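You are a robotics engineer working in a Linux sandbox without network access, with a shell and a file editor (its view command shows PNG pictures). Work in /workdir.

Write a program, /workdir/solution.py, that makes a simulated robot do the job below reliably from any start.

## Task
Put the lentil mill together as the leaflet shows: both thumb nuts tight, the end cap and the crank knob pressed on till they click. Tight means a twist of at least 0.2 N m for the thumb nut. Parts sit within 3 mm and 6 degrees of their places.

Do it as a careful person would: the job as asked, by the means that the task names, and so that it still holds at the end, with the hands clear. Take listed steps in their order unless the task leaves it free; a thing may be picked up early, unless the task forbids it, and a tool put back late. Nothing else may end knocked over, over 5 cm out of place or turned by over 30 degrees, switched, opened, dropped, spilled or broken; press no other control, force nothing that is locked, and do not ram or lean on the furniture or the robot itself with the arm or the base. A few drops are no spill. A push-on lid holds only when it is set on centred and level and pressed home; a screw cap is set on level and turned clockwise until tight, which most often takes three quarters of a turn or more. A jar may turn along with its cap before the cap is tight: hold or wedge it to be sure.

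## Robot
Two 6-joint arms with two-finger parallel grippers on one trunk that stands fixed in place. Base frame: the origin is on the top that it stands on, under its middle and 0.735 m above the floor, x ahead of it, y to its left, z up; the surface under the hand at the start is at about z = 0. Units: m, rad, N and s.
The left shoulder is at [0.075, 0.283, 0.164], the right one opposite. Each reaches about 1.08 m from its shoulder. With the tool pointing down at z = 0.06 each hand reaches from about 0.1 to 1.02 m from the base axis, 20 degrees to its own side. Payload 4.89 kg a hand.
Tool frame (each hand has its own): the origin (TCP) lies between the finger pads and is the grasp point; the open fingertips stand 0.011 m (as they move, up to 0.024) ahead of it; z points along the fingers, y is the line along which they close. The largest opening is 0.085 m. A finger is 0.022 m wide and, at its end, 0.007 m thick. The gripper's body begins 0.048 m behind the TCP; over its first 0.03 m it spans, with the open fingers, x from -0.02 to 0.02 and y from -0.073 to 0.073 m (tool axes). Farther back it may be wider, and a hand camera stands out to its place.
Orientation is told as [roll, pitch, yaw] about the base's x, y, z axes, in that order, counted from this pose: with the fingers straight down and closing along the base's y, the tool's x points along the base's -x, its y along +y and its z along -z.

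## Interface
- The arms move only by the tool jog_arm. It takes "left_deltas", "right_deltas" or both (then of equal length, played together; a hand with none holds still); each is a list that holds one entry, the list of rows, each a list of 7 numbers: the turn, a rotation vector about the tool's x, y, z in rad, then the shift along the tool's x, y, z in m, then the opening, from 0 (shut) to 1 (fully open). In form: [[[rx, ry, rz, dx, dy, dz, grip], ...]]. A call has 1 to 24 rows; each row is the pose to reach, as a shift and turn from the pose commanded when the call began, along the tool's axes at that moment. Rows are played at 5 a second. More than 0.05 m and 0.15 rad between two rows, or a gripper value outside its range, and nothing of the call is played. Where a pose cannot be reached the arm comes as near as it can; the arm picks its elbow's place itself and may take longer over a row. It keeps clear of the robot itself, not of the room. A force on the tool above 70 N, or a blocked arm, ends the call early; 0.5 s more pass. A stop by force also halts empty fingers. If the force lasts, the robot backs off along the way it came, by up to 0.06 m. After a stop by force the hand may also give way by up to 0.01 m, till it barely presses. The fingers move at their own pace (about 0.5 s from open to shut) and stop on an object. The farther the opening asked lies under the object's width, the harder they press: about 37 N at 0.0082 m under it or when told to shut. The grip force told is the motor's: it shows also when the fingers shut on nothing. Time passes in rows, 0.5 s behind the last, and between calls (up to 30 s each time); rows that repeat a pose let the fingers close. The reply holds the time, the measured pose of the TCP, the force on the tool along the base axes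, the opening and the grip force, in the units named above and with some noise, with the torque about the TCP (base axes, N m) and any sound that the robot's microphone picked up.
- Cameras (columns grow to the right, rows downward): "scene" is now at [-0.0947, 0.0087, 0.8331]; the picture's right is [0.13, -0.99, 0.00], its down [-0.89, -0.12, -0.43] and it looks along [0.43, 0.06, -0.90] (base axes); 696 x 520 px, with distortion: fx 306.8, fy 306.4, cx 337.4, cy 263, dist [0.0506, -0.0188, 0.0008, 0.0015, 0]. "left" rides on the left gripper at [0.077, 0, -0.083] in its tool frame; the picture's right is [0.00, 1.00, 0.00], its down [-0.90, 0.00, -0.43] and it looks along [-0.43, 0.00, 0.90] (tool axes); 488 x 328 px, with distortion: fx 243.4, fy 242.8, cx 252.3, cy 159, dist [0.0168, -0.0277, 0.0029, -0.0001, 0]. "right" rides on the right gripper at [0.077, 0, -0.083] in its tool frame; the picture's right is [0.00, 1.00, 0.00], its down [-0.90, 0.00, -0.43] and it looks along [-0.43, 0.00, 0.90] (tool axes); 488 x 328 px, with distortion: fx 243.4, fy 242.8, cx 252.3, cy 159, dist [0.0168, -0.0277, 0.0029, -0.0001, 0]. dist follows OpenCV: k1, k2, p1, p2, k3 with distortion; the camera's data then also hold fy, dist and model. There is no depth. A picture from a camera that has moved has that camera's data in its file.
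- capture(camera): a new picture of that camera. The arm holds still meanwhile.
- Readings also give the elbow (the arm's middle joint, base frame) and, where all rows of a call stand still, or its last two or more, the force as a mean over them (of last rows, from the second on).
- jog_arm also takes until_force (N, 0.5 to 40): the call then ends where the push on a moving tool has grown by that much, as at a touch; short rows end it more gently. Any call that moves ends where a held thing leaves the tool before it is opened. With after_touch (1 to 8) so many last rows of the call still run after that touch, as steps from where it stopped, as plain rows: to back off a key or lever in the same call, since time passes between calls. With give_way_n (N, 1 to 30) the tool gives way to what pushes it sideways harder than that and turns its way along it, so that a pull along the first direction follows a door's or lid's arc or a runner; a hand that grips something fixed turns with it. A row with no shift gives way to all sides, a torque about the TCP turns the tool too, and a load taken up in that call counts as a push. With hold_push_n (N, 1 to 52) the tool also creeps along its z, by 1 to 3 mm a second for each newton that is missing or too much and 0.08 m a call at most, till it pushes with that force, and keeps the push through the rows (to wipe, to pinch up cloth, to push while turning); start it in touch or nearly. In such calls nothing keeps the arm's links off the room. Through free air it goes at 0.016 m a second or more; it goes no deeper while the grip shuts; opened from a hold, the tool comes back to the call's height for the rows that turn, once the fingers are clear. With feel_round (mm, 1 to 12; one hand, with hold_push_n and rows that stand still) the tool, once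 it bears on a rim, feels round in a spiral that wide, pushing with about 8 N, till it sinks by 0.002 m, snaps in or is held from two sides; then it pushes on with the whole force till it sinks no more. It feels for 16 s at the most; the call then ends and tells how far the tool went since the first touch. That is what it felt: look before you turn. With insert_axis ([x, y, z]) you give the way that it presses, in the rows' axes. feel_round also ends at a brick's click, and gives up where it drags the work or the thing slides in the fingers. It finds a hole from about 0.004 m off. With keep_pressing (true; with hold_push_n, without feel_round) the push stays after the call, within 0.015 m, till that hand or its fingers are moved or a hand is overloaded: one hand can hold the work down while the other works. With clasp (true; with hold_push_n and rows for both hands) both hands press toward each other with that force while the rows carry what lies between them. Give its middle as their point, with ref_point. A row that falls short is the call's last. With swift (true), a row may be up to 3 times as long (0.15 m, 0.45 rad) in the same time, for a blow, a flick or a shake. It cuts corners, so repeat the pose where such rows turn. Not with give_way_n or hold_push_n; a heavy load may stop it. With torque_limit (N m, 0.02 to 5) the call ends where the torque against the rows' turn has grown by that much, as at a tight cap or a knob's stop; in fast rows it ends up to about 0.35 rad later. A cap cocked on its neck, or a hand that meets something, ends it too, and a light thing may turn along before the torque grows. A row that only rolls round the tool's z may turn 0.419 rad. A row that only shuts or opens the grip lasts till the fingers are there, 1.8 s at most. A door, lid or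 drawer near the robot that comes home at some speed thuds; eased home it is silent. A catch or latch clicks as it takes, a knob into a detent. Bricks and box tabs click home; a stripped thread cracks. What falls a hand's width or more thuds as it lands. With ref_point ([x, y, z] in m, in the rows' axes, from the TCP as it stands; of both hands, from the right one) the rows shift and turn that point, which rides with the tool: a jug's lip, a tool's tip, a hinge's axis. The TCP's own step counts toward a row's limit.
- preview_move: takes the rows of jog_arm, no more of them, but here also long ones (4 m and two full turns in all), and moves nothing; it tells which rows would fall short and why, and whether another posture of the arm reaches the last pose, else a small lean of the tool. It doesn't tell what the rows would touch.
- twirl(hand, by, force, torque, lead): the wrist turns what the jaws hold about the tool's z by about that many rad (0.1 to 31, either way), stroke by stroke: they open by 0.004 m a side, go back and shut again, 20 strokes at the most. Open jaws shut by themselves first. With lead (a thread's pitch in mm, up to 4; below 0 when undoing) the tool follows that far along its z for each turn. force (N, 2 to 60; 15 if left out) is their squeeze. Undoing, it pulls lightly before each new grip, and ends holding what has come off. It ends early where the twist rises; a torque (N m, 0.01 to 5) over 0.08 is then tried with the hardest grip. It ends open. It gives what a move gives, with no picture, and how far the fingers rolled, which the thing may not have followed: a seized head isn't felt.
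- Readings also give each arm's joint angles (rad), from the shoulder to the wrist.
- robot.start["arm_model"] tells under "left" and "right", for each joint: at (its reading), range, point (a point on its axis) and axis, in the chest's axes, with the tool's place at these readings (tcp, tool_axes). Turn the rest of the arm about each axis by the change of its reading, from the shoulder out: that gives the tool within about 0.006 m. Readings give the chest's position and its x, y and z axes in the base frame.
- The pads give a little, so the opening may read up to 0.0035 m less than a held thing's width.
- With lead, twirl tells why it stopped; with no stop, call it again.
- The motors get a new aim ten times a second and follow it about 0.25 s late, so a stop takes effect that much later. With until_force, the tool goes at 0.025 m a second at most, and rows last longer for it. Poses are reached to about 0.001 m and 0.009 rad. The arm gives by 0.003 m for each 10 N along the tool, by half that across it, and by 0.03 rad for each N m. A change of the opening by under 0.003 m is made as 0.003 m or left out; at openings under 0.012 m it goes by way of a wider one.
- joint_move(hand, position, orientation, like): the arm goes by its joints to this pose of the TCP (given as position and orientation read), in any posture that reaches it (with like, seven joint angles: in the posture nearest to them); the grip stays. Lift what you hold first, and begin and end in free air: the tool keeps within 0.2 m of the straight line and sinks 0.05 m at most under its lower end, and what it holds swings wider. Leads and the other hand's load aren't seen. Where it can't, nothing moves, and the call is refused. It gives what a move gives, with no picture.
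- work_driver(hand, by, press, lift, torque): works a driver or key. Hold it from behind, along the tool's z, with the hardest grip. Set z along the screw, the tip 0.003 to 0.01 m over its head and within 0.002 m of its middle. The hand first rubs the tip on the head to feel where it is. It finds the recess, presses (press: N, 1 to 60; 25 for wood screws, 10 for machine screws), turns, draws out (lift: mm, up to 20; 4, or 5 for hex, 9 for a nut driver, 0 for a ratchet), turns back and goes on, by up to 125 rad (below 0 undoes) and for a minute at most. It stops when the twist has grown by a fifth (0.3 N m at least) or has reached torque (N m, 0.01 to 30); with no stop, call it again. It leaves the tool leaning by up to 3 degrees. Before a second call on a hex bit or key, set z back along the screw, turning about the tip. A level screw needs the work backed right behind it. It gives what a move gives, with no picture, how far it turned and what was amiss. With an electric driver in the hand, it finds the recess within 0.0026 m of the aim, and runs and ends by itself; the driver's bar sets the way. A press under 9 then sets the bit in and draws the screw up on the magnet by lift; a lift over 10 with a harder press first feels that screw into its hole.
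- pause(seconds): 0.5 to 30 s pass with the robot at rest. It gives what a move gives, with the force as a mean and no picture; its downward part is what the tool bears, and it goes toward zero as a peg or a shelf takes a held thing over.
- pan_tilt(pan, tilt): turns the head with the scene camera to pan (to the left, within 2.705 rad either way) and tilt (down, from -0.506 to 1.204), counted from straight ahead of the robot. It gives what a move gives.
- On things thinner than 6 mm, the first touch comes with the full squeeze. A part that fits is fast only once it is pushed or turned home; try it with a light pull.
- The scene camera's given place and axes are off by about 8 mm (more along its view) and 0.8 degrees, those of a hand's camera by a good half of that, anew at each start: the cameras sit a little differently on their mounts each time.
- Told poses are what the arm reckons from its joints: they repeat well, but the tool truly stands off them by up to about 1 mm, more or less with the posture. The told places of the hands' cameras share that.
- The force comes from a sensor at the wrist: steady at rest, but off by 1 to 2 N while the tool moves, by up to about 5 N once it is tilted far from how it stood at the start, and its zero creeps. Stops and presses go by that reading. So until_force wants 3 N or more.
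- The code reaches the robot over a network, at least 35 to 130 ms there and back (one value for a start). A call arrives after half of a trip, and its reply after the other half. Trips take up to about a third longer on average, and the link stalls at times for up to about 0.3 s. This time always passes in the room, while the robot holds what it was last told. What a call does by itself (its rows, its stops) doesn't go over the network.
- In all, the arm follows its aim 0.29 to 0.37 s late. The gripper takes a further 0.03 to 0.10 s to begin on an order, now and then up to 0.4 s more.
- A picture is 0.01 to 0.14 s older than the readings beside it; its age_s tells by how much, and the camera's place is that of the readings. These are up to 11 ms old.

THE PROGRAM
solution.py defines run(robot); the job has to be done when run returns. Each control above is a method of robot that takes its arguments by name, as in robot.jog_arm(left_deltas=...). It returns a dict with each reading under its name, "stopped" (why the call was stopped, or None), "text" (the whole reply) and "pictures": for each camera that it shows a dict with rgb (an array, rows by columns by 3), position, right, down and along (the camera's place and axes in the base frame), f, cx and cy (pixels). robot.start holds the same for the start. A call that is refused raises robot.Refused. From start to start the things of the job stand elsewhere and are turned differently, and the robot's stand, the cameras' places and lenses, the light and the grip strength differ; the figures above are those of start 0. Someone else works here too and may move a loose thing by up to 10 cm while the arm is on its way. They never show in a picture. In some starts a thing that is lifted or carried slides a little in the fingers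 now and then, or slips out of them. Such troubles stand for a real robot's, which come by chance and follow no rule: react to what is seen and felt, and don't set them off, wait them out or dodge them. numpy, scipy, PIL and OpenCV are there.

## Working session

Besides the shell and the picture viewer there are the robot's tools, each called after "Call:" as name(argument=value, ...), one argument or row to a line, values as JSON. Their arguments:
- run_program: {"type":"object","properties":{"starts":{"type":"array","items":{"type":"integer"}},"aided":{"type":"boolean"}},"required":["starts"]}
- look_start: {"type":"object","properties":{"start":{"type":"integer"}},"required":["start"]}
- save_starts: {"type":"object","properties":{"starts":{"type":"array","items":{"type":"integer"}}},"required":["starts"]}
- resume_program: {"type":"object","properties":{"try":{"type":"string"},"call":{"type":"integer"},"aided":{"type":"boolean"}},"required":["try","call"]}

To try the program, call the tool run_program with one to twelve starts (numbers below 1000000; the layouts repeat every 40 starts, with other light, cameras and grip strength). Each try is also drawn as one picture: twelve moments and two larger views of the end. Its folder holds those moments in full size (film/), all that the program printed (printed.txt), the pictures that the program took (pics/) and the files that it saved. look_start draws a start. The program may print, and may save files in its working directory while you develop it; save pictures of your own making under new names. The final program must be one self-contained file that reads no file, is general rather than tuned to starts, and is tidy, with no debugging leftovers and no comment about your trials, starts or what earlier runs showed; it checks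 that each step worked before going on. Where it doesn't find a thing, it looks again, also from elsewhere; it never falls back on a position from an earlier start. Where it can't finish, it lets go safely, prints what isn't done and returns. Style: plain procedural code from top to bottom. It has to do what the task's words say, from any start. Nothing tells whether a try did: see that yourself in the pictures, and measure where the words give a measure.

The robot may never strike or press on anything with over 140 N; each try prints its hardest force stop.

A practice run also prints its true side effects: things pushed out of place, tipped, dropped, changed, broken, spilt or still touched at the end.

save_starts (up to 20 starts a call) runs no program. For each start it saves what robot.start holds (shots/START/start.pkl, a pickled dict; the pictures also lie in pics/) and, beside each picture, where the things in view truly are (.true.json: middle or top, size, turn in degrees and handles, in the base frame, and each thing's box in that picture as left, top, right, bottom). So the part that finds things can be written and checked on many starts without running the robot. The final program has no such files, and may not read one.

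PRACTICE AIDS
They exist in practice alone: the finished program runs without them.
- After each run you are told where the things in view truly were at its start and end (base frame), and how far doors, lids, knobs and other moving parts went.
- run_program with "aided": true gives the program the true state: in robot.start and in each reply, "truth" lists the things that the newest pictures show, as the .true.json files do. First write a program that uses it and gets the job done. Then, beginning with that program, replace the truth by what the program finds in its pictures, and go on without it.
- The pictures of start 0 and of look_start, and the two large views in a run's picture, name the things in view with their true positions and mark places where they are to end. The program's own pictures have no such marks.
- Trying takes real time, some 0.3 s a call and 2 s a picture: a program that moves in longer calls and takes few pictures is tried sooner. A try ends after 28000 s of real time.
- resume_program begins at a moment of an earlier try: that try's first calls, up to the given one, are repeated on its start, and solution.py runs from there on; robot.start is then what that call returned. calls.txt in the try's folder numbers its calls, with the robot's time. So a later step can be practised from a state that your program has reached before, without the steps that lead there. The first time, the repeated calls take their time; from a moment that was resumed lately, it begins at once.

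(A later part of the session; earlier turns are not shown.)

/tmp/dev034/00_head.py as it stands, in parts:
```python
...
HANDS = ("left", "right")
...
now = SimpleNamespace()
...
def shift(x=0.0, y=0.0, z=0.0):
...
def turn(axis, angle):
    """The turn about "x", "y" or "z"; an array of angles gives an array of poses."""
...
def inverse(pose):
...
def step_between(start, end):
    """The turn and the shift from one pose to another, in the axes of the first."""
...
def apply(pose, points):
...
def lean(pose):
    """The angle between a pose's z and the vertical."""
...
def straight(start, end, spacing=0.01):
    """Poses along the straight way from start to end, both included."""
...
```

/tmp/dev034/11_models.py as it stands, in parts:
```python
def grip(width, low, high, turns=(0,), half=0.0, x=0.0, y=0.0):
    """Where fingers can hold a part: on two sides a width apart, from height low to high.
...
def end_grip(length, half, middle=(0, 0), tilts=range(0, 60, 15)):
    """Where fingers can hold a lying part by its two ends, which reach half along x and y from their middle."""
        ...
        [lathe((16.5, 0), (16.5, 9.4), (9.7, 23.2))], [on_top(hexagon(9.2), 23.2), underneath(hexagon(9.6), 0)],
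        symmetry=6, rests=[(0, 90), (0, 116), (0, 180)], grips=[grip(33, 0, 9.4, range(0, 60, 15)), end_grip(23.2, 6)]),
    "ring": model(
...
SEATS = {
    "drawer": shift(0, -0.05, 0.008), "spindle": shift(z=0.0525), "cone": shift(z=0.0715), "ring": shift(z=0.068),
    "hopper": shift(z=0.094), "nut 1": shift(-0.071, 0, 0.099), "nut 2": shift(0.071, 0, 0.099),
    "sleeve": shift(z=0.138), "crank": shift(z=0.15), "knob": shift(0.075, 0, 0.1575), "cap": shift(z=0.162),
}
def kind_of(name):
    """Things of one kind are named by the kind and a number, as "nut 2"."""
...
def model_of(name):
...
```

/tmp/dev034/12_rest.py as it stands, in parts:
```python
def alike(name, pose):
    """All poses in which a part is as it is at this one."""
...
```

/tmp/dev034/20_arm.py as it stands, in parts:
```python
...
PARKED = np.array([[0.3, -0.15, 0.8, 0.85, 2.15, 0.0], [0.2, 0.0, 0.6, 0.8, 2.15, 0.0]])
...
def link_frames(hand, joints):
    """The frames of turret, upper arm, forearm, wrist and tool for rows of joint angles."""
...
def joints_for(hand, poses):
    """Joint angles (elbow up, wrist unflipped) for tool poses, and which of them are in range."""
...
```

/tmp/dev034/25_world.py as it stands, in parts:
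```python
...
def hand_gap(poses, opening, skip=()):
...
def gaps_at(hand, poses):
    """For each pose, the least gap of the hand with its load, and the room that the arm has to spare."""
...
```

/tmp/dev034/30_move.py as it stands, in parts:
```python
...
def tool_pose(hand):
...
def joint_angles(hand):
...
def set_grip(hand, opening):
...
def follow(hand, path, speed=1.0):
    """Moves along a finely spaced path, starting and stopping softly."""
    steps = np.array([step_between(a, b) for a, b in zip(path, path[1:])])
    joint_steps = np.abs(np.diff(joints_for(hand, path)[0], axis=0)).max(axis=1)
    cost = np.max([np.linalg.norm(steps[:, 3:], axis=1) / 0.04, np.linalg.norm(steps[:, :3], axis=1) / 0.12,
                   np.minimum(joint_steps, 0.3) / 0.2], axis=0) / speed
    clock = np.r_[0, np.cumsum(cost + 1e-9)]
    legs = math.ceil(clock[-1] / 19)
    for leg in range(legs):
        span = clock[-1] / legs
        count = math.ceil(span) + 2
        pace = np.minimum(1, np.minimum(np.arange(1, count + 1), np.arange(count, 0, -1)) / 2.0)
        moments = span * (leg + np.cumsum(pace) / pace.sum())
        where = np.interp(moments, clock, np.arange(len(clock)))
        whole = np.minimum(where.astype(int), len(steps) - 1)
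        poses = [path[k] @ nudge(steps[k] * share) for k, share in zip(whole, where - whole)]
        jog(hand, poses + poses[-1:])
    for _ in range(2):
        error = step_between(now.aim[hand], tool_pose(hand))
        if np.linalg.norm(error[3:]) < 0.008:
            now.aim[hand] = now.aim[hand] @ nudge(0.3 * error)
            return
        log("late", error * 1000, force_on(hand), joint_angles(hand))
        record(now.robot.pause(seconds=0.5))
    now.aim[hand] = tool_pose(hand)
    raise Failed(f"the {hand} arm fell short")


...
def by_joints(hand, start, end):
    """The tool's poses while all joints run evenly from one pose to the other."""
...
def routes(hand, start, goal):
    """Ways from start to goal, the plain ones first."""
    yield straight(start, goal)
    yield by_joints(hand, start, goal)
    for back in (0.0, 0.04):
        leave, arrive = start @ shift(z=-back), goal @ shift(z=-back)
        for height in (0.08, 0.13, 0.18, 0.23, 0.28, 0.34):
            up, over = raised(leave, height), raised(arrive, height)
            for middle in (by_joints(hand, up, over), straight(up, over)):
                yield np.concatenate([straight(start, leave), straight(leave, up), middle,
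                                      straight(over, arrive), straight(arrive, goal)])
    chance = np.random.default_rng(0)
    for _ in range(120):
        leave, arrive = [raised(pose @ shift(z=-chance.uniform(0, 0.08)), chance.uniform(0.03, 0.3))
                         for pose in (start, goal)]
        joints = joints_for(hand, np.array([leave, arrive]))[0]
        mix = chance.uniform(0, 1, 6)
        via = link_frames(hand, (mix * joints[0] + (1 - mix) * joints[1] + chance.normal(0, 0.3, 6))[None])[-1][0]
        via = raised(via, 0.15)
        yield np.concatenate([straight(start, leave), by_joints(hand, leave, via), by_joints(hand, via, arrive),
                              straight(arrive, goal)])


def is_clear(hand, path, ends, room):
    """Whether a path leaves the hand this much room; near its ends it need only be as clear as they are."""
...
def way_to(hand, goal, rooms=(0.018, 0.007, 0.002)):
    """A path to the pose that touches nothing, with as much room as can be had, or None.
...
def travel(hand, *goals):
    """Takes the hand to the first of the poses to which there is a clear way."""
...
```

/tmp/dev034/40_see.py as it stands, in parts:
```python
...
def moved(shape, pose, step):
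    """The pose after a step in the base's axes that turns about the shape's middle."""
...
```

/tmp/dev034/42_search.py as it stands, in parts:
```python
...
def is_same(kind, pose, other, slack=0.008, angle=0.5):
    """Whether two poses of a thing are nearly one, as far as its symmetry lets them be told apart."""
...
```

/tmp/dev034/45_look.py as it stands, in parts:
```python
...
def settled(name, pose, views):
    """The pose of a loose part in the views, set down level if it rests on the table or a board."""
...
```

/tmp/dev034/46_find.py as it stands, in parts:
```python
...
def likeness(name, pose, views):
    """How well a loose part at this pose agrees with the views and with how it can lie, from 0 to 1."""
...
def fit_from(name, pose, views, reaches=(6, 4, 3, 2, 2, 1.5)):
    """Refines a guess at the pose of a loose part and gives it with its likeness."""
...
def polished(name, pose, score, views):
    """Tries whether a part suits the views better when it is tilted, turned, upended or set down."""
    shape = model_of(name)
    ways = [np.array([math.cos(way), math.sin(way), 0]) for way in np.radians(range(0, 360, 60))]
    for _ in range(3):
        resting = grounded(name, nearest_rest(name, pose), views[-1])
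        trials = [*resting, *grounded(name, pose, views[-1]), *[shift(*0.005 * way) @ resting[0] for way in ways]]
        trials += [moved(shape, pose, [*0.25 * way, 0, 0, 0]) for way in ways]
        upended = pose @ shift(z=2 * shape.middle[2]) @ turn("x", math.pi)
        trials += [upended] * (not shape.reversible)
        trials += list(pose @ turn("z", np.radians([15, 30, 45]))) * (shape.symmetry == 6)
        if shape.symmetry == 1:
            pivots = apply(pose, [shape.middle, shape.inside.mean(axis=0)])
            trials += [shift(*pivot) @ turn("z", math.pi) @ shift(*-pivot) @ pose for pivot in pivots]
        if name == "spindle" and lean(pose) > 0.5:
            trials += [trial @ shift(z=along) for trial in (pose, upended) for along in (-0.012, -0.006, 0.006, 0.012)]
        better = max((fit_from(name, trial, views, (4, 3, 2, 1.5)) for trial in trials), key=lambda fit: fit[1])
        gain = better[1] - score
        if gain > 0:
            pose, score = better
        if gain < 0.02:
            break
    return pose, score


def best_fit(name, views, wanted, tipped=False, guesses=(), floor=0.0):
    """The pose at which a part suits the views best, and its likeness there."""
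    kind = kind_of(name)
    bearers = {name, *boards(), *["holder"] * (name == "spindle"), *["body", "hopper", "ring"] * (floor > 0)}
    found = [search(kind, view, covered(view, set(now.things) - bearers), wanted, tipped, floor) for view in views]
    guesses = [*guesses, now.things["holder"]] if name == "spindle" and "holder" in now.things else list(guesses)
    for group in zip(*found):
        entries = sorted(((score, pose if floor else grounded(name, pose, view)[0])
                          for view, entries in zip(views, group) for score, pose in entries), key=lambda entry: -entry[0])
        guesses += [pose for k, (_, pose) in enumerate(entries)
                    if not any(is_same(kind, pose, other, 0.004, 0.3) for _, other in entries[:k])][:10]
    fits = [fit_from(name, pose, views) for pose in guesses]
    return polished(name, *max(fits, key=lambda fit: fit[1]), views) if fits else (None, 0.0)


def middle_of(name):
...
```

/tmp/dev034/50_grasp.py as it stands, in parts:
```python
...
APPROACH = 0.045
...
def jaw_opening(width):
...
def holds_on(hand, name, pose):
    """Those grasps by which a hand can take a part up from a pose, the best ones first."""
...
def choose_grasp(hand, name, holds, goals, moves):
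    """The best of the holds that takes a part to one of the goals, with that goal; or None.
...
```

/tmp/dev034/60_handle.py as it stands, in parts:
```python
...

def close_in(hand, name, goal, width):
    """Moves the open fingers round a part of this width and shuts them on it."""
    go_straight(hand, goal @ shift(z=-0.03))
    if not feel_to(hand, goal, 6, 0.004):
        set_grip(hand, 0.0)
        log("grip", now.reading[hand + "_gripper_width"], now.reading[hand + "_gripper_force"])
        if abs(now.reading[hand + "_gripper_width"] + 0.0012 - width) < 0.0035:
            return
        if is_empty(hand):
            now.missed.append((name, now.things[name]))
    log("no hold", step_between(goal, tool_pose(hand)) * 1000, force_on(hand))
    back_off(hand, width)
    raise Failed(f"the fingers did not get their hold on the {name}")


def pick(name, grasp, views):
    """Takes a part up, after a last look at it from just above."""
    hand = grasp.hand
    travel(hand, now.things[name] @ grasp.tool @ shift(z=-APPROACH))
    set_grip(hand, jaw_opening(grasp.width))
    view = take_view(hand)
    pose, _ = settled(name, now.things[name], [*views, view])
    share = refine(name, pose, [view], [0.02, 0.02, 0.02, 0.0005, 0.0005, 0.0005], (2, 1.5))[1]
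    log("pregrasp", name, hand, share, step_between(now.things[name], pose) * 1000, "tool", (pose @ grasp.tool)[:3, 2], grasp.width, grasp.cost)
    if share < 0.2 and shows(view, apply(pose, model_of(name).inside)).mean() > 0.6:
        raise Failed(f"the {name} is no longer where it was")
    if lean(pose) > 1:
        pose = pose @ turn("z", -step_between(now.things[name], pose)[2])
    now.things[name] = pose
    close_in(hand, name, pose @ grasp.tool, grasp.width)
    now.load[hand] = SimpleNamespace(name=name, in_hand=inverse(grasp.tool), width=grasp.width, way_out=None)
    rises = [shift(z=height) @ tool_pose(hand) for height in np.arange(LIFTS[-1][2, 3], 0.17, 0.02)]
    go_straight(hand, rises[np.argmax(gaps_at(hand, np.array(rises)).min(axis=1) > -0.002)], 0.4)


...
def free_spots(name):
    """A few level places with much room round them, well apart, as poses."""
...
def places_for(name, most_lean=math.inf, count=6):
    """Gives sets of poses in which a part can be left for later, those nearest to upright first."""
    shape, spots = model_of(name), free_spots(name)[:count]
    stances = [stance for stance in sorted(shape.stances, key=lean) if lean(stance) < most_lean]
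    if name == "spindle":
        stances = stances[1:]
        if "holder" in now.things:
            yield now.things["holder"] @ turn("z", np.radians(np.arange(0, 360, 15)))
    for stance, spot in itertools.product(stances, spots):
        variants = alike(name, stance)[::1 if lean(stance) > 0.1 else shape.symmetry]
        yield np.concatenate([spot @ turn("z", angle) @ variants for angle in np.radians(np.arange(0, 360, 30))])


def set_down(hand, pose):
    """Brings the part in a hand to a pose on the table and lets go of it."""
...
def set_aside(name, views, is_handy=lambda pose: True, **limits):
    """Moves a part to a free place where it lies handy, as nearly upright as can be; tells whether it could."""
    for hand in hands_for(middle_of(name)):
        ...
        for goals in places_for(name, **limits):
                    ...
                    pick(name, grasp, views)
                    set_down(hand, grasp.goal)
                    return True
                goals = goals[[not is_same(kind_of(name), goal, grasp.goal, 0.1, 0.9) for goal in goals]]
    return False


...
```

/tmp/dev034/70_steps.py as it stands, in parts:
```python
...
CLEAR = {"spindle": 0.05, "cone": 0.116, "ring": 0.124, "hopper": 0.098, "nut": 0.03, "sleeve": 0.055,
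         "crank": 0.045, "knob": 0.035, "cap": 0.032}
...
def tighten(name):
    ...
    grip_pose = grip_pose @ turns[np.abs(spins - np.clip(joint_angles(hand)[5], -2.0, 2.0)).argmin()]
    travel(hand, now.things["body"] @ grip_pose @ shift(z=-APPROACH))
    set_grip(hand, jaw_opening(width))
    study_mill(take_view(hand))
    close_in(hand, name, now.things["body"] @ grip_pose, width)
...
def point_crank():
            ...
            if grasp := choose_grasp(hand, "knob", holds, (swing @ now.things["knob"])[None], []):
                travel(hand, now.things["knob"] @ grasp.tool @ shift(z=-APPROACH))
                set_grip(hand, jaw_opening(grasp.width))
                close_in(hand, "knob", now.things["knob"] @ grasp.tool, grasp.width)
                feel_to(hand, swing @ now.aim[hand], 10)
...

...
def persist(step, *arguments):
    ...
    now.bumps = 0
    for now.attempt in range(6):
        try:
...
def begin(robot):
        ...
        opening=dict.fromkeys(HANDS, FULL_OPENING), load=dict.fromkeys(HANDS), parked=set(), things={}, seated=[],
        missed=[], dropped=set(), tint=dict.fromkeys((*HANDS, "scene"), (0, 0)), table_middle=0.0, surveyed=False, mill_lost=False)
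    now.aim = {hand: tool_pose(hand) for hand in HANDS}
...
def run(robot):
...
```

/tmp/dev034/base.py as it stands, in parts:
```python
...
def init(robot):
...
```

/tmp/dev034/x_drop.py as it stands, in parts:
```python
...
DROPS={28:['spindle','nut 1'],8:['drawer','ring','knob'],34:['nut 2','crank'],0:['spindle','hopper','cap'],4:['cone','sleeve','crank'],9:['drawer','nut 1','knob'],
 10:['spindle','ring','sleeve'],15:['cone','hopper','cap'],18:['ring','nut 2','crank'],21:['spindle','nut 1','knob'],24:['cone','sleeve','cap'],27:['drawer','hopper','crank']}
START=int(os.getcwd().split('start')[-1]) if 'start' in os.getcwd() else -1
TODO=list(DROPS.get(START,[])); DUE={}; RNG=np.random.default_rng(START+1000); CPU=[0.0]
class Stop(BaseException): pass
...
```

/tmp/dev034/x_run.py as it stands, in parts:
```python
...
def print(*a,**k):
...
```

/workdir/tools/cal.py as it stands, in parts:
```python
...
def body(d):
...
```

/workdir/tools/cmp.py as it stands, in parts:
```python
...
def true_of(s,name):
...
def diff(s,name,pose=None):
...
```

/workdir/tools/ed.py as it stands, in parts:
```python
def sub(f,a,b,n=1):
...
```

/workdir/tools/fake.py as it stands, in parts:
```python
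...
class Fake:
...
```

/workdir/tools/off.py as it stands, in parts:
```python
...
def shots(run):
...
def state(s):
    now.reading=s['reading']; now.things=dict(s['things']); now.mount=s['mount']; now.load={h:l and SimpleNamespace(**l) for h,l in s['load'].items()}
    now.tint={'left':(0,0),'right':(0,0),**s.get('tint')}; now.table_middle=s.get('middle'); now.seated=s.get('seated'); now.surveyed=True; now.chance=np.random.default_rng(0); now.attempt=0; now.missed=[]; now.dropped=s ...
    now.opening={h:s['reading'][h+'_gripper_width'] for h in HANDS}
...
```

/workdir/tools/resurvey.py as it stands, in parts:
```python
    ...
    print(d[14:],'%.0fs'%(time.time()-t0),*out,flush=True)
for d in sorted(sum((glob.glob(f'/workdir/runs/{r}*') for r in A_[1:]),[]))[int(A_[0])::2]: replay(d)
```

View /workdir/pics/a.png

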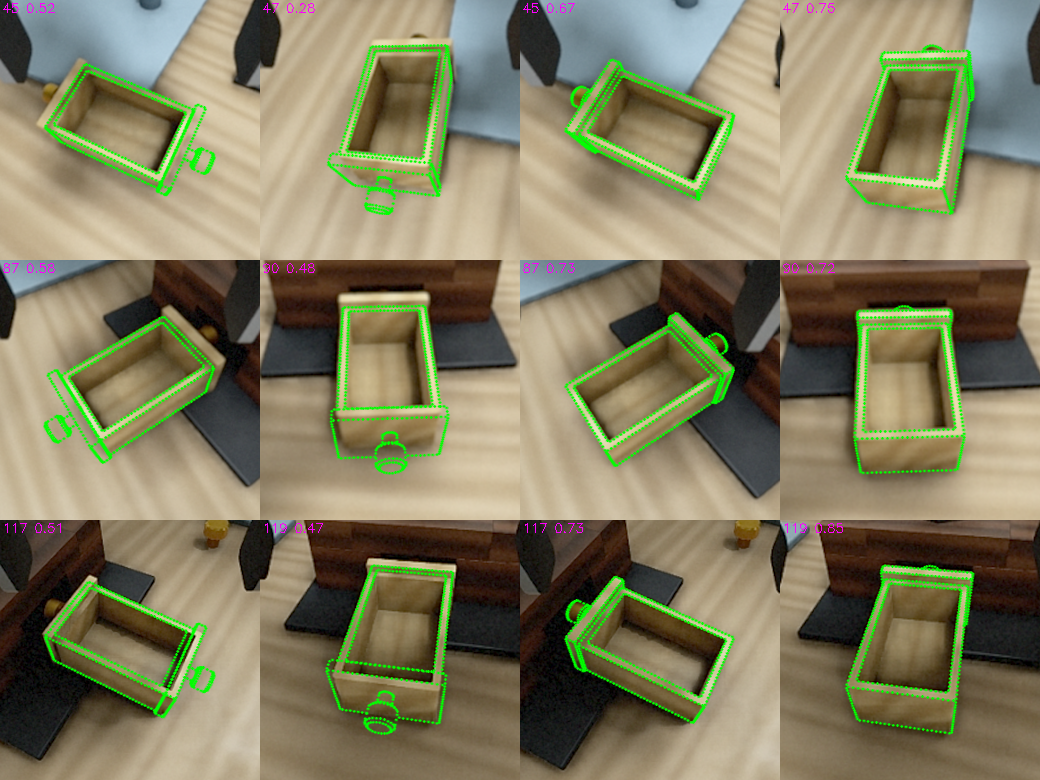

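```bash
cd /workdir; cat > /tmp/e.py <<'E'
exec(open('/workdir/tools/ed.py').read())
sub('46_find.py','''            pivots = apply(pose, [shape.middle, shape.inside.mean(axis=0)])
            trials += [shift(*pivot) @ turn("z", math.pi) @ shift(*-pivot) @ pose for pivot in pivots]
''','''            core = max(shape.bounds, key=lambda bound: bound[1].prod())[0]
            trials += [pose @ shift(*core) @ turn(axis, math.pi) @ shift(*-core) for axis in "xyz"]
''')
sub('46_find.py','''    fits = [fit_from(name, pose, views) for pose in guesses]
    return polished(name, *max(fits, key=lambda fit: fit[1]), views) if fits else (None, 0.0)
''','''    fits = sorted((fit_from(name, pose, views) for pose in guesses), key=lambda fit: -fit[1])
    best = polished(name, *fits[0], views) if fits else (None, 0.0)
    rivals = [fit for fit in fits if fit[1] > 0.2 and not any(is_same(kind, fit[0], pose) for pose in (fits[0][0], best[0]))]
    if rivals and best[1] < 0.55:
        return max(best, polished(name, *rivals[0], views), key=lambda fit: fit[1])
    return best
''')
sub('11_models.py','rests=[(0, 90), (0, 116), (0, 180)], grips=[grip(33, 0, 9.4, range(0, 60, 15)), end_grip(23.2, 6)]),','rests=[(0, 116), (0, 180)], leans=[(0, 30), (0, 45)],\n        grips=[grip(33, 0, 9.4, range(0, 60, 15)), end_grip(23.2, 6)]),')
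E
python3 /tmp/e.py; cat > /tmp/v.py <<'E'
import sys; sys.argv=sys.argv[:1]
exec(open('/workdir/tools/cmp.py').read())
log=lambda *a:None
S={s['call']:s for s in shots('034_start36')}; ims=[]
for a,b in((45,45),(45,47),(87,90),(117,119)):
    V=[state(S[a]),state(S[b])][:1+(a!=b)]; c=middle_of('drawer'); t0=time.time()
    p,sc=best_fit('drawer',V,lambda q:np.linalg.norm(q-c)<0.05,True,[now.things['drawer']]); print(sc,diff(S[b],'drawer',p),time.time()-t0)
for run,name,lo,hi in(('0','drawer',83,96),('9','drawer',45,62),('39','drawer',60,84),('37','crank',318,336)):
    print('==',run)
    for s in shots('034_start'+run):
        if lo<=s['call']<=hi and name in s['things']: t=true_of(s,name); print(s['call'],s['cam'],t and (t['centre'],t['yaw'],t['tilt']),t and diff(s,name)[0].round())
E
python3 /tmp/v.py; grep -B3 -A8 "no longer" runs/034_start{9,39}/log.txt | grep -v "short> pre" | cut -c22-170
```

```text
0.6716973937670879 (array([-0.25, -0.11, -0.55]), 12, 13) 2.1464052200317383
0.4736121552894249 (array([ 0.67, -1.32, -2.75]), 12, 14) 4.807932138442993
0.7201299211811438 (array([ 0.43, -0.41, -0.83]), 7, 8) 4.116393566131592
0.5838544828117325 (array([-6.57, -1.25, -1.67]), 7, 7) 4.2242491245269775
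== 0
83 left ([0.279, 0.364, 0.039], -150.0, 90) [-1. -1. -3.]
85 left ([0.279, 0.364, 0.039], -150.0, 90) [-0. -1. -0.]
90 left ([0.273, 0.292, 0.039], -151.0, 90) [ -6. -73.  -1.]
93 right ([0.273, 0.292, 0.039], -151.0, 90) [ -8. 282.  10.]
95 right ([0.273, 0.292, 0.039], -151.0, 90) [ -8. 282.  10.]
== 9
47 left ([0.215, 0.222, 0.031], -92.0, 0) [-0.  0. -1.]
49 left ([0.215, 0.222, 0.031], -92.0, 0) [-0. -0. -1.]
53 left ([0.293, 0.179, 0.031], -93.0, 0) [ 78. -43.  -1.]
56 right ([0.293, 0.179, 0.031], -93.0, 0) [ 16. 325.   1.]
61 left ([0.293, 0.179, 0.031], -93.0, 0) [ 78. -43.  -1.]
== 39
66 left ([0.267, 0.211, 0.031], -69.0, 0) [ 2. -2. -2.]
69 left ([0.267, 0.211, 0.031], -69.0, 0) [ 0. -0. -1.]
74 left ([0.251, 0.164, 0.031], -72.0, 0) [-16. -47.  -1.]
78 right ([0.251, 0.164, 0.031], -72.0, 0) [ -4. 367.   1.]
84 left ([0.251, 0.164, 0.031], -72.0, 0) [-16. -47.  -1.]
== 37
321 right ([0.321, -0.346, 0.021], -97.0, 0) [-0. -2.  0.]
323 right ([0.321, -0.346, 0.021], -97.0, 0) [-1. -2. -1.]
327 right ([0.358, -0.408, 0.021], -98.0, 0) [ 37. -63.   0.]
330 right ([0.358, -0.408, 0.021], -98.0, 0) [  44. -369. -138.]
333 right ([0.358, -0.408, 0.021], -98.0, 0) [ 37. -63.   0.]
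336 right ([0.358, -0.408, 0.021], -98.0, 0) [ 1. -6.  4.]
xt-[47 121s] inspect drawer 0.3361 0.3361 [-5.57 -7.21  0.65 -0.18 -0.4   0.72]
xt-[49 126s] inspect drawer 0.5598 0.3356 0.7856 [-0.99  0.88  0.48  0.12 -0.14 -0.06]
xt-[53 146s] pregrasp drawer left 0.01286 [ 0.05  0.01 -0.04 -0.01  0.02  0.01] tool [-0.26  0.01 -0.97] 0.056 0.9158
xt:[53 146s] !! start_drawer : the drawer is no longer where it was
xt-[56 156s] mill 0.6274 [ 1.42 -0.33  5.51 -0.47  0.64 -0.48]
xt-[56 156s] at drawer 0.1314 [-2.54  6.84 -4.29  0.08 -0.45 -0.42]
xt-[61 167s] inspect drawer 0.03959 0.03959 [  309.86 -1660.23   184.67    60.11    28.05    31.88]
xt-[65 174s] seek drawer 0 0.2386 [0.11 0.51 0.04]
xt-[68 180s] seek drawer 0 0.1508 [0.01 0.07 0.03]
xt-[71 184s] seek drawer 0 0.7687 [0.26 0.18 0.01]
xt-[74 190s] inspect drawer 0.7448 0.7448 [-4.26  7.72  2.87 -0.4  -1.03 -0.37]
xt-[76 196s] inspect drawer 0.5695 0.74 0.3872 [ 2.04 -5.99  0.58  0.47  0.37 -0.55]

txt-[66 162s] inspect drawer 0.6655 0.6655 [  36.05 -117.22    6.71    4.4     1.75   -1.97]
txt-[69 168s] inspect drawer 0.4684 0.6607 0.2612 [-7.72 -0.38 -3.67 -0.02  0.01  0.04]
txt-[74 189s] pregrasp drawer left 0.03215 [-0.01  0.    0.36  0.02 -0.   -0.  ] tool [-0.24 -0.1  -0.97] 0.056 1.33
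txt:[74 189s] !! start_drawer : the drawer is no longer where it was
txt-[78 199s] mill 0.5957 [ 1.31 -0.42 -0.34  0.15  0.61 -0.3 ]
txt-[78 199s] at drawer 0.1276 [-37.52   1.98   6.33   0.07  -2.35   0.58]
txt-[84 213s] inspect drawer 0.1359 0.1359 [   -6.32    -3.37 -2956.21    22.      53.88    -0.18]
txt-[89 226s] seek drawer 0 0.5353 [0.22 0.15 0.01]
txt-[94 238s] inspect drawer 0.5863 0.5863 [-26.66  16.53  -4.19  -1.08  -0.98   0.02]
txt-[97 243s] inspect drawer 0.4269 0.5475 0.2822 [-7.86  6.03 -4.41 -0.05  0.03 -0.14]
txt-[103 264s] pregrasp drawer right 0.781 [ 2.15  0.16 -1.38 -0.68 -0.01  0.37] tool [-0.25 -0.08 -0.97] 0.056 1.099
txt-[106 271s] grip 0.056 25.3
```

```bash
cd /workdir; cat > /tmp/e.py <<'E'
exec(open('/workdir/tools/ed.py').read())
sub('46_find.py','''        trials += [moved(shape, pose, [*0.25 * way, 0, 0, 0]) for way in ways]
''','''        trials += [moved(shape, pose, [*0.25 * way, 0, 0, 0]) for way in ways]
        if shape.radius > 0.03:
            trials += [pose @ shift(*0.006 * way) for way in np.vstack([np.eye(3), -np.eye(3)])]
''')
E
python3 /tmp/e.py; cat > tools/reinspect.py <<'E'
# replays close-up pairs: two.sh tools/reinspect.py "031 032" "drawer crank" 
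import sys,re; A_=sys.argv[1:]; sys.argv=sys.argv[:1]
exec(open('/workdir/tools/cmp.py').read())
log=lambda *a:None
R=[]
for d in sorted(sum((glob.glob(f'/workdir/runs/{r}*') for r in A_[1].split()),[]))[int(A_[0])::2]:
    L=[(int(m[1]),m[2]) for l in open(d+'/log.txt') if (m:=re.match(r'\[(\d+) \d+s\] inspect (\w+( \d(?= \d))?) ',l))]
    S={s['call']:s for s in shots(d[14:])}; seen=set()
    for (a,na),(b,nb) in zip(L,L[1:]):
        if na!=nb or b-a>6 or a not in S or b not in S or na not in S[b]['things'] or na not in S[a]['things'] or kind_of(na) not in A_[2].split(): continue
        t=true_of(S[b],na); ta=true_of(S[a],na)
        if not t or not ta or np.linalg.norm(np.subtract(t['centre'],ta['centre']))>0.0015: continue
        c=apply(S[b]['things'][na],model_of(na).middle); key=(na,tuple(t['centre']))
        if np.linalg.norm(c-t['centre'])>0.03 or key in seen or (len(A_)>3 and not 5<t['tilt']): continue
        seen.add(key)
        V=[state(S[a])]; t0=time.time(); p=now.things[na]
        for k in range(2):
            if k: V.append(state(S[b]))
            now.things[na]=p; c=middle_of(na); q,sc=best_fit(na,V,lambda q:np.linalg.norm(q-c)<0.05,True,[p]); p=q
        p=settled(na,p,V)[0]; e,tt,tb=diff(S[b],na,p)
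        if model_of(na).reversible: tt,tb=min(tt,180-tt),min(tb,180-tb)
        R.append((d[14:],b,na,sc,min(likeness(na,p,[v]) for v in V),np.linalg.norm(e),abs(tt-tb),tt,time.time()-t0))
print(len(R),'mean score %.3f time %.1f'%(np.mean([r[3] for r in R]),np.mean([r[-1] for r in R])))
for r in R:
    if r[5]>2.5 or r[6]>8 or r[3]<0.4 or r[4]<0.25: print('%s %d %s %.2f %.2f e%.1f t%d (tilt %d)'%r[:8])
E
time timeout 575 tools/two.sh tools/reinspect.py "031 032 033 034" "drawer"
```

```text
41 mean score 0.680 time 5.1
034_start0 122 drawer 0.40 0.34 e0.5 t0 (tilt 90)
44 mean score 0.570 time 5.7
033_start35 165 drawer 0.38 0.37 e0.7 t0 (tilt 176)
033_start35 197 drawer 0.40 0.36 e0.8 t0 (tilt 176)
034_start10 71 drawer 0.38 0.36 e1.3 t0 (tilt 90)
034_start10 98 drawer 0.29 0.14 e0.9 t0 (tilt 176)
034_start10 177 drawer 0.36 0.25 e1.3 t0 (tilt 90)
real	4m17.058s
user	7m36.364s
sys	0m7.974s
```

```bash
cd /workdir; grep -B7 -A4 "no clear way" runs/034_start{15,36}/log.txt | cut -c22-260
```

```text
txt-[378 912s] turned 33
txt-[379 912s]   <twirl> the twist at the wrist rose to the torque asked for None 4.625
txt-[382 950s] mill 0.7803 [ 0.82 -0.26  0.16  0.3  -0.34 -0.17]
txt-[382 950s] at nut 2 0.6656 [ 0.46 -1.26 -0.27  0.02 -0.38  0.46]
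txt-[382 950s] checkpoint tighten_nut2 cpu 213
txt-[385 954s] inspect sleeve 0.6883 0.6883 [  28.19   35.39 2352.74   -0.82    0.83    1.06]
txt-[387 959s] inspect sleeve 0.6273 0.6414 0.613 [ -5.26  18.53 527.2   -0.75  -0.1   -0.85]
txt:[387 959s] !! put_on sleeve: there is no clear way for the right arm
txt-[389 967s] mill 0.7658 [-1.89 -0.37 -3.52  0.12 -0.18  0.35]
txt-[389 967s] at sleeve 0.1856 [ 0.42 -1.43 -0.07 -0.33 -0.82 -0.8 ]
txt-[391 970s] mill 0.6649 [ 1.04  0.39  6.39 -0.08  0.09 -0.06]
txt-[391 970s] at sleeve 0.1491 [-0.28 -0.68  0.22 -0.38  0.18 -0.01]
txt-[393 974s] inspect sleeve 0.7933 0.7933 [40.35  3.44 -0.37  0.71  0.22  1.56]
txt-[395 979s] inspect sleeve 0.6733 0.738 0.6193 [  -9.14  -17.31 -649.58   -0.64    0.31   -1.47]
txt:[395 979s] !! put_on sleeve: there is no clear way for the right arm
txt-[400 995s] mill 0.655 [ 0.33  0.45 -2.39  0.02  0.29 -0.25]
txt-[400 995s] at sleeve 0.3393 [ 4.23 -0.8  -0.49 -0.37 -1.09 -2.48]
txt-[402 999s] mill 0.8281 [ 0.65  0.3  -3.32 -0.31  0.25 -0.18]
txt-[402 999s] at sleeve 0.2104 [ 0.08 -0.04 -0.32 -1.17 -0.75  1.11]

txt-[415 1022s] mill 0.7631 [-1.52  0.89 -0.99 -0.72  0.55  0.39]
txt-[415 1022s] load nut 2 1 False 0.5499 [-1.54 -0.34  0.26 -0.16  0.27 -0.52]
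txt-[415 1022s] load nut 2 1 True 0.5619 [-1.08  8.42  0.53 -0.53  0.3  -0.06]
txt-[416 1024s] off [-1.45 -1.58  0.4   0.03 -0.17  0.16]
txt-[417 1027s] push nut 2 5.166 [-0.4  0.  -0.9]
txt-[419 1028s] mill 0.762 [ 0.07  2.18 -0.2  -0.24  0.03  0.65]
txt-[424 1042s] mill 0.6352 [ 1.24  0.94  0.42  0.25  0.66 -1.18]
txt:[424 1042s] !! put_on nut 2: there is no clear way for the left arm
txt-[437 1071s] mill 0.6035 [-0.32  1.42 -1.09 -0.94  0.53 -0.52]
txt-[437 1071s] at nut 2 0.102 [-0.19 -0.12  0.05 -0.22 -0.66 -0.77]
txt-[439 1074s] inspect nut 2 0.6019 0.6019 [   6.66    2.01 2079.78    0.02   -0.75   -1.76]
txt-[441 1078s] inspect nut 2 0.6264 0.6016 0.6524 [ -3.09   4.92 -12.06   0.28  -0.02   0.6 ]
```

```bash
cd /workdir; cat > /tmp/v.py <<'E'
import sys; sys.argv=sys.argv[:1]
exec(open('/workdir/tools/fake.py').read())
log=lambda *a:None
def at(run,call):
    S={s['call']:s for s in shots(run)}; init(Fake(int(run.split('start')[1]))); state(S[call]); now.aim={h:tool_pose(h) for h in HANDS}; now.robot.pose=dict(now.aim)
    print(run,{h:joint_angles(h).round(2) for h in HANDS})
def why(hand,goal):
    start=tool_pose(hand); ends=gaps_at(hand,np.array([start,goal])); print('goal joints',joints_for(hand,goal[None])[0].round(2),'ends',(ends*1000).round(1).ravel())
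    for i,p in enumerate(routes(hand,start,goal)):
        j,f=joints_for(hand,p); g=gaps_at(hand,p[f]) if f.any() else np.zeros((1,2))
        if i<14: print(i,len(p),f.mean().round(2),(g.min(0)*1000).round(1),g.argmin(0),np.abs(np.diff(j,axis=0)).max().round(2),is_clear(hand,p,ends,0.002))
    print(way_to(hand,goal) is not None)
at('034_start15',387); body=now.things['body']; name='sleeve'; print(now.things[name][:3,3])
moves=np.array([shift(z=s*CLEAR[name]) for s in(.3,1)])
g=choose_grasp('right',name,holds_on('right',name,now.things[name]),alike(name,body@SEATS[name]),body@moves@inverse(body))
why('right',now.things[name]@g.tool@shift(z=-APPROACH))
at('034_start36',424); why('left',link_frames('left',PARKED)[-1][0])
E
python3 /tmp/v.py
```

```text
034_start15 {'left': array([ 0.3 , -0.16,  0.81,  0.87,  2.15, -0.01]), 'right': array([0.4 , 0.06, 2.31, 2.3 , 1.66, 2.24])}
[ 0.37 -0.16  0.  ]
goal joints [[ 0.38 -0.    2.34  2.34  1.59 -0.22]] ends [26.8 35.  -0.6 35. ]
0 50 1.0 [-3.4 35. ] [46  0] 0.05 False
1 72 1.0 [-3.3 35. ] [66  0] 0.03 False
2 81 1.0 [-3.3 35. ] [71  0] 0.03 False
3 59 1.0 [-3.4 35. ] [51  0] 0.05 False
4 91 1.0 [-0.6 35. ] [88  0] 0.03 True
5 69 1.0 [-0.6 35. ] [66  0] 0.05 True
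6 101 1.0 [-0.6 35. ] [98  0] 0.03 True
7 79 1.0 [-0.6 35. ] [76  0] 0.05 True
8 111 1.0 [-0.6 35. ] [108   0] 0.03 True
9 89 1.0 [-0.6 35. ] [86  0] 0.05 True
10 121 1.0 [-0.6 35. ] [119   0] 0.03 True
11 99 1.0 [-0.6 35. ] [97  0] 0.05 True
12 133 1.0 [-0.6 35. ] [130   0] 0.03 True
13 111 1.0 [-0.6 35. ] [108   0] 0.05 True
False
034_start36 {'left': array([1.24, 0.31, 1.98, 2.4 , 2.52, 1.45]), 'right': array([ 0.58,  0.11,  1.98,  2.08,  1.58, -0.02])}
goal joints [[ 0.3  -0.15  0.8   0.85  2.15 -0.  ]] ends [50.   6.4 50.  25.4]
0 69 1.0 [ 50.  -31.3] [0 8] 0.04 False
1 46 1.0 [  50.  -102.4] [ 0 11] 0.03 False
2 54 1.0 [  50.  -102.4] [ 0 15] 0.03 False
3 77 1.0 [ 50.  -31.3] [ 0 12] 0.04 False
4 54 1.0 [  50.  -102.4] [ 0 15] 0.03 False
5 77 1.0 [ 50.  -31.3] [ 0 12] 0.04 False
6 54 1.0 [  50.  -101.9] [ 0 15] 0.03 False
7 77 1.0 [ 50.  -31.8] [ 0 12] 0.04 False
8 56 1.0 [ 50. -83.] [ 0 19] 0.03 False
9 78 1.0 [ 50.  -23.9] [ 0 13] 0.04 False
10 61 1.0 [ 50.  -75.1] [ 0 21] 0.03 False
11 79 1.0 [ 50.  -41.9] [ 0 23] 0.04 False
12 67 1.0 [ 50. -74.] [ 0 22] 0.03 False
13 81 1.0 [ 50.  -69.7] [ 0 25] 0.04 False
False
```

```bash
cd /workdir; cat > /tmp/e.py <<'E'
exec(open('/workdir/tools/ed.py').read())
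sub('60_handle.py','''def close_in(hand, name, goal, width):''','''def approach(hand, goal, width):
    """Brings the hand to just short of a grasp, with the fingers open for a part of this width."""
    if hand_gap(tool_pose(hand)[None], jaw_opening(width))[0] > 0.004:
        set_grip(hand, jaw_opening(width))
    travel(hand, goal @ shift(z=-APPROACH))
    set_grip(hand, jaw_opening(width))


def close_in(hand, name, goal, width):''')
sub('60_handle.py','''    travel(hand, now.things[name] @ grasp.tool @ shift(z=-APPROACH))
    set_grip(hand, jaw_opening(grasp.width))
''','''    approach(hand, now.things[name] @ grasp.tool, grasp.width)
''')
sub('70_steps.py','''    travel(hand, now.things["body"] @ grip_pose @ shift(z=-APPROACH))
    set_grip(hand, jaw_opening(width))
''','''    approach(hand, now.things["body"] @ grip_pose, width)
''')
sub('70_steps.py','''                travel(hand, now.things["knob"] @ grasp.tool @ shift(z=-APPROACH))
                set_grip(hand, jaw_opening(grasp.width))
''','''                approach(hand, now.things["knob"] @ grasp.tool, grasp.width)
''')
sub('30_move.py','''    steps = np.array([step_between(a, b) for a, b in zip(path, path[1:])])
    joint_steps''','''    now.trail[hand] = path
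    steps = np.array([step_between(a, b) for a, b in zip(path, path[1:])])
    joint_steps''')
sub('30_move.py','''    chance = np.random.default_rng(0)
    for _ in range(120):''','''    if hand in now.trail:
        back = now.trail[hand][::-1]
        yield np.concatenate([straight(start, back[0]), back, by_joints(hand, back[-1], goal)])
    chance = np.random.default_rng(0)
    for _ in range(120):''')
sub('70_steps.py','''missed=[], dropped=set(),''','''missed=[], dropped=set(), trail={}, laid=[],''')
sub('60_handle.py','''    """Gives sets of poses in which a part can be left for later, those nearest to upright first."""
    shape, spots = model_of(name), free_spots(name)[:count]
    stances = [stance for stance in sorted(shape.stances, key=lean) if lean(stance) < most_lean]
    if name == "spindle":
        stances = stances[1:]
''','''    """Gives sets of poses in which a part can be left for later.

    Those nearest to upright come first, unless it has been left so again and again.
    """
    def order(stance):
        return lean(stance) + 2 * (sum(abs(lean(stance) - angle) < 0.01 for part, angle in now.laid if part == name) // 2)

    shape, spots = model_of(name), free_spots(name)[:count]
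    stances = [stance for stance in sorted(shape.stances[name == "spindle":], key=order) if lean(stance) < most_lean]
    if name == "spindle":
''')
sub('60_handle.py','''                    set_down(hand, grasp.goal)
                    return True
''','''                    set_down(hand, grasp.goal)
                    now.laid.append((name, lean(grasp.goal)))
                    return True
''')
sub('../tools/off.py','now.missed=[];','now.missed=[]; now.trail={}; now.laid=[];')
E
python3 /tmp/e.py; time timeout 560 tools/two.sh tools/rests.py "range(6)" cone 2>&1 | grep -v "Gimbal\|stopped =" | cut -c1-170
```

```text
real	9m20.005s
user	8m47.386s
sys	0m0.267s
```

```bash
cd /workdir; pkill -f rests.py; cat /tmp/a.txt /tmp/b.txt | grep -v "Gimbal\|stopped =" | cut -c1-200
```

```text
cone rest 1 w 8 [0.3  0.12] [con l 116>29] ok 6s
cone rest 1 w 14 [0.19 0.62] [con l 116>29] ok 4s
cone rest 1 w 1 [0.3  0.12] [con l 116>29] ok 4s
cone rest 2 w 20 [0.23 0.14] [con l 180>116] [con l 116>29] ok 201s
cone rest 2 w 16 [0.44 0.19] [con l 180>116] [con l 116>45] ok 159s
cone rest 2 w 16 [0.42 0.17] [con l 180>116] [con l 116>45] ok 159s
cone rest 1 w 35 [0.41 0.17] [con l 116>45] ok 9s
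cone rest 1 w 16 [0.43 0.14] [con l 116>29] ok 6s
cone rest 1 w 37 [0.45 0.03] [con l 116>45] ok 8s
cone rest 2 w 21 [0.35 0.32] [con l 180>116] [con l 115>29] ok 133s
cone rest 2 w 0 [0.36 0.32] [con l 180>116] [con r 116>45] ok 243s
```

```bash
cd /workdir; cat > /tmp/e.py <<'E'
exec(open('/workdir/tools/ed.py').read())
sub('60_handle.py','''                    now.laid.append((name, lean(grasp.goal)))
''','''                    now.laid += [(name, lean(grasp.goal))] * (lean(grasp.goal) > 0.1)
''')
E
python3 /tmp/e.py; cat tools/digest.py | head -30; python3 tools/digest.py 034 | cut -c1-420
```

```text
# per step: seconds (cpu), pushes p, watches w, failures !
import sys,re,glob
for run in sys.argv[1:]:
  for d in sorted(glob.glob(f'/workdir/runs/{run}*')):
    out=[]; t0=0; c0=0; p=w=f=0
    for l in open(d+'/log.txt'):
        m=re.match(r'\[(\d+) (\d+)s\] (.*)',l)
        if not m: continue
        t=int(m[2]); x=m[3]
        p+=x.startswith('push'); f+=x.startswith('!!'); w+=bool(re.match(r'load \S+( \d)? 2 False',x)) and not re.match(r'load nut 2 1 ',x)
        if x.startswith('checkpoint'):
            tag=x.split()[1]; c=int(x.split()[3])
            out.append('%s %d%s%s%s'%(tag.replace('put_on_','').replace('press_on_','').replace('tighten_nut','t').replace('start_','').replace('_drawer','').replace('_hands','').replace('_crank','')[:4],t-t0,'p%d'%p*(p>1),'w'*w,'!'*f)); t0=t; c0=c; p=w=f=0
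    print(d.split('start')[1],' '.join(out),'cpu',c0)
0 surv 82 draw 339! push 25 spin 61 cone 61 ring 55 hopp 69 nut1 52 t1 116 nut2 77p5w t2 109 slee 45 cran 159p3w knob 123p3w cap 57 poin 6 clea 8 cpu 296
10 surv 87 draw 510! push 15 spin 65 cone 55 ring 56 hopp 70 nut1 78p2w t1 126 nut2 60 t2 110 slee 54 cran 65 knob 255! cap 64p3w poin 6 clea 6 cpu 371
15 surv 81 draw 134 push 22 spin 62 cone 51 ring 112p2w hopp 96 nut1 125p3w! t1 111 nut2 44 t2 112 slee 92!! cran 211!! knob 85 cap 73p5w poin 6 clea 6 cpu 288
26 surv 88 draw 88 push 25 spin 61 cone 52 ring 80p3w hopp 69 nut1 59 t1 125 nut2 51 t2 115 slee 43 cran 54 knob 106p2ww cap 61 poin 9 clea 5 cpu 225
29 surv 87 draw 107 push 22 spin 62 cone 61 ring 63 hopp 71 nut1 43 t1 125 nut2 65p3w t2 100 slee 49 cran 55 knob 70 cap 75w poin 8 clea 5 cpu 215
35 surv 124 draw 74 push 20 spin 54 cone 48 ring 59 hopp 67 nut1 47 t1 113 nut2 44 t2 105 slee 54 cran 54 knob 83p4w cap 45 poin 13 clea 6 cpu 217
36 surv 86 draw 420p5wwww!!!! push 22 spin 59 cone 79w ring 86p3w hopp 72 nut1 48 t1 117 nut2 115p2! t2 101 slee 48 cran 57 knob 98p6w cap 73p4w poin 33 clea 6 cpu 281
37 surv 85 draw 112p5w push 21 spin 58 cone 54 ring 58 hopp 68 nut1 39 t1 120 nut2 49 t2 104 slee 48 cran 83! knob 76p2w cap 55 poin 8 clea 9 cpu 218
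38 surv 86 draw 134 push 13 spin 57 cone 53 ring 109! hopp 82p3w nut1 51 t1 108 nut2 88! t2 97 slee 43 cran 53 knob 89p3w cap 65p3w poin 12 clea 6 cpu 242
39 surv 100 draw 223p3w! push 17 spin 64 cone 78p3w ring 64 hopp 75 nut1 64p3w t1 116 nut2 50 t2 117 slee 52 cran 54 knob 73 cap 53 poin 6 clea 6 cpu 257
4 surv 84 draw 153! push 15 spin 56 clea 1743!!!!!!! cpu 562
9 surv 86 draw 153! push 24 spin 65 cone 51 ring 83p4w hopp 172 nut1 90! t1 113 nut2 43 t2 104 slee 49 cran 59 knob 67 cap 198 poin 9 clea 8 cpu 269
```

```bash
cd /workdir; cat > /tmp/e.py <<'E'
exec(open('/workdir/tools/ed.py').read())
sub('70_steps.py','for now.attempt in range(6):','for now.attempt in range(8):')
sub('x_drop.py','TODO=list(DROPS.get(START,[]));','''DROPS={41:['cone','crank','cap'],42:['spindle','sleeve','knob'],43:['drawer','hopper','crank'],45:['ring','nut 1','cap'],46:['cone','hopper','knob'],47:['spindle','nut 2','crank'],
 48:['drawer','sleeve','cap'],51:['cone','ring','knob'],53:['spindle','hopper','sleeve'],54:['ring','nut 1','crank'],59:['cone','nut 2','cap'],70:['drawer','sleeve','knob']}
TODO=list(DROPS.get(START,[]));''')
E
python3 /tmp/e.py; time timeout 500 tools/two.sh tools/plan.py 1 2 3 5 7 8 14 19 30 34 2>&1 | grep -v "Gimbal\|stopped =" | cut -c1-200
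```

```text
1: [cap r 134>90] 62p 719/49s
3: [knob r 90>79] 62p 725/23s
7: [nut 1 r 180>70] (nut 1 5.1) 62p 712/24s
14: [sleeve r 90>90] 62p 674/32s
30: [cone l 0>0] [nut 1 r 0>0] 65p 726/24s
2: [nut 2 r 180>70] 62p 677/47s
5: -cone 54p 635/18s
8: 59p 664/24s
19: -sleeve 54p 615/19s
34: 59p 620/21s
real	2m32.734s
user	4m39.502s
sys	0m0.406s
```

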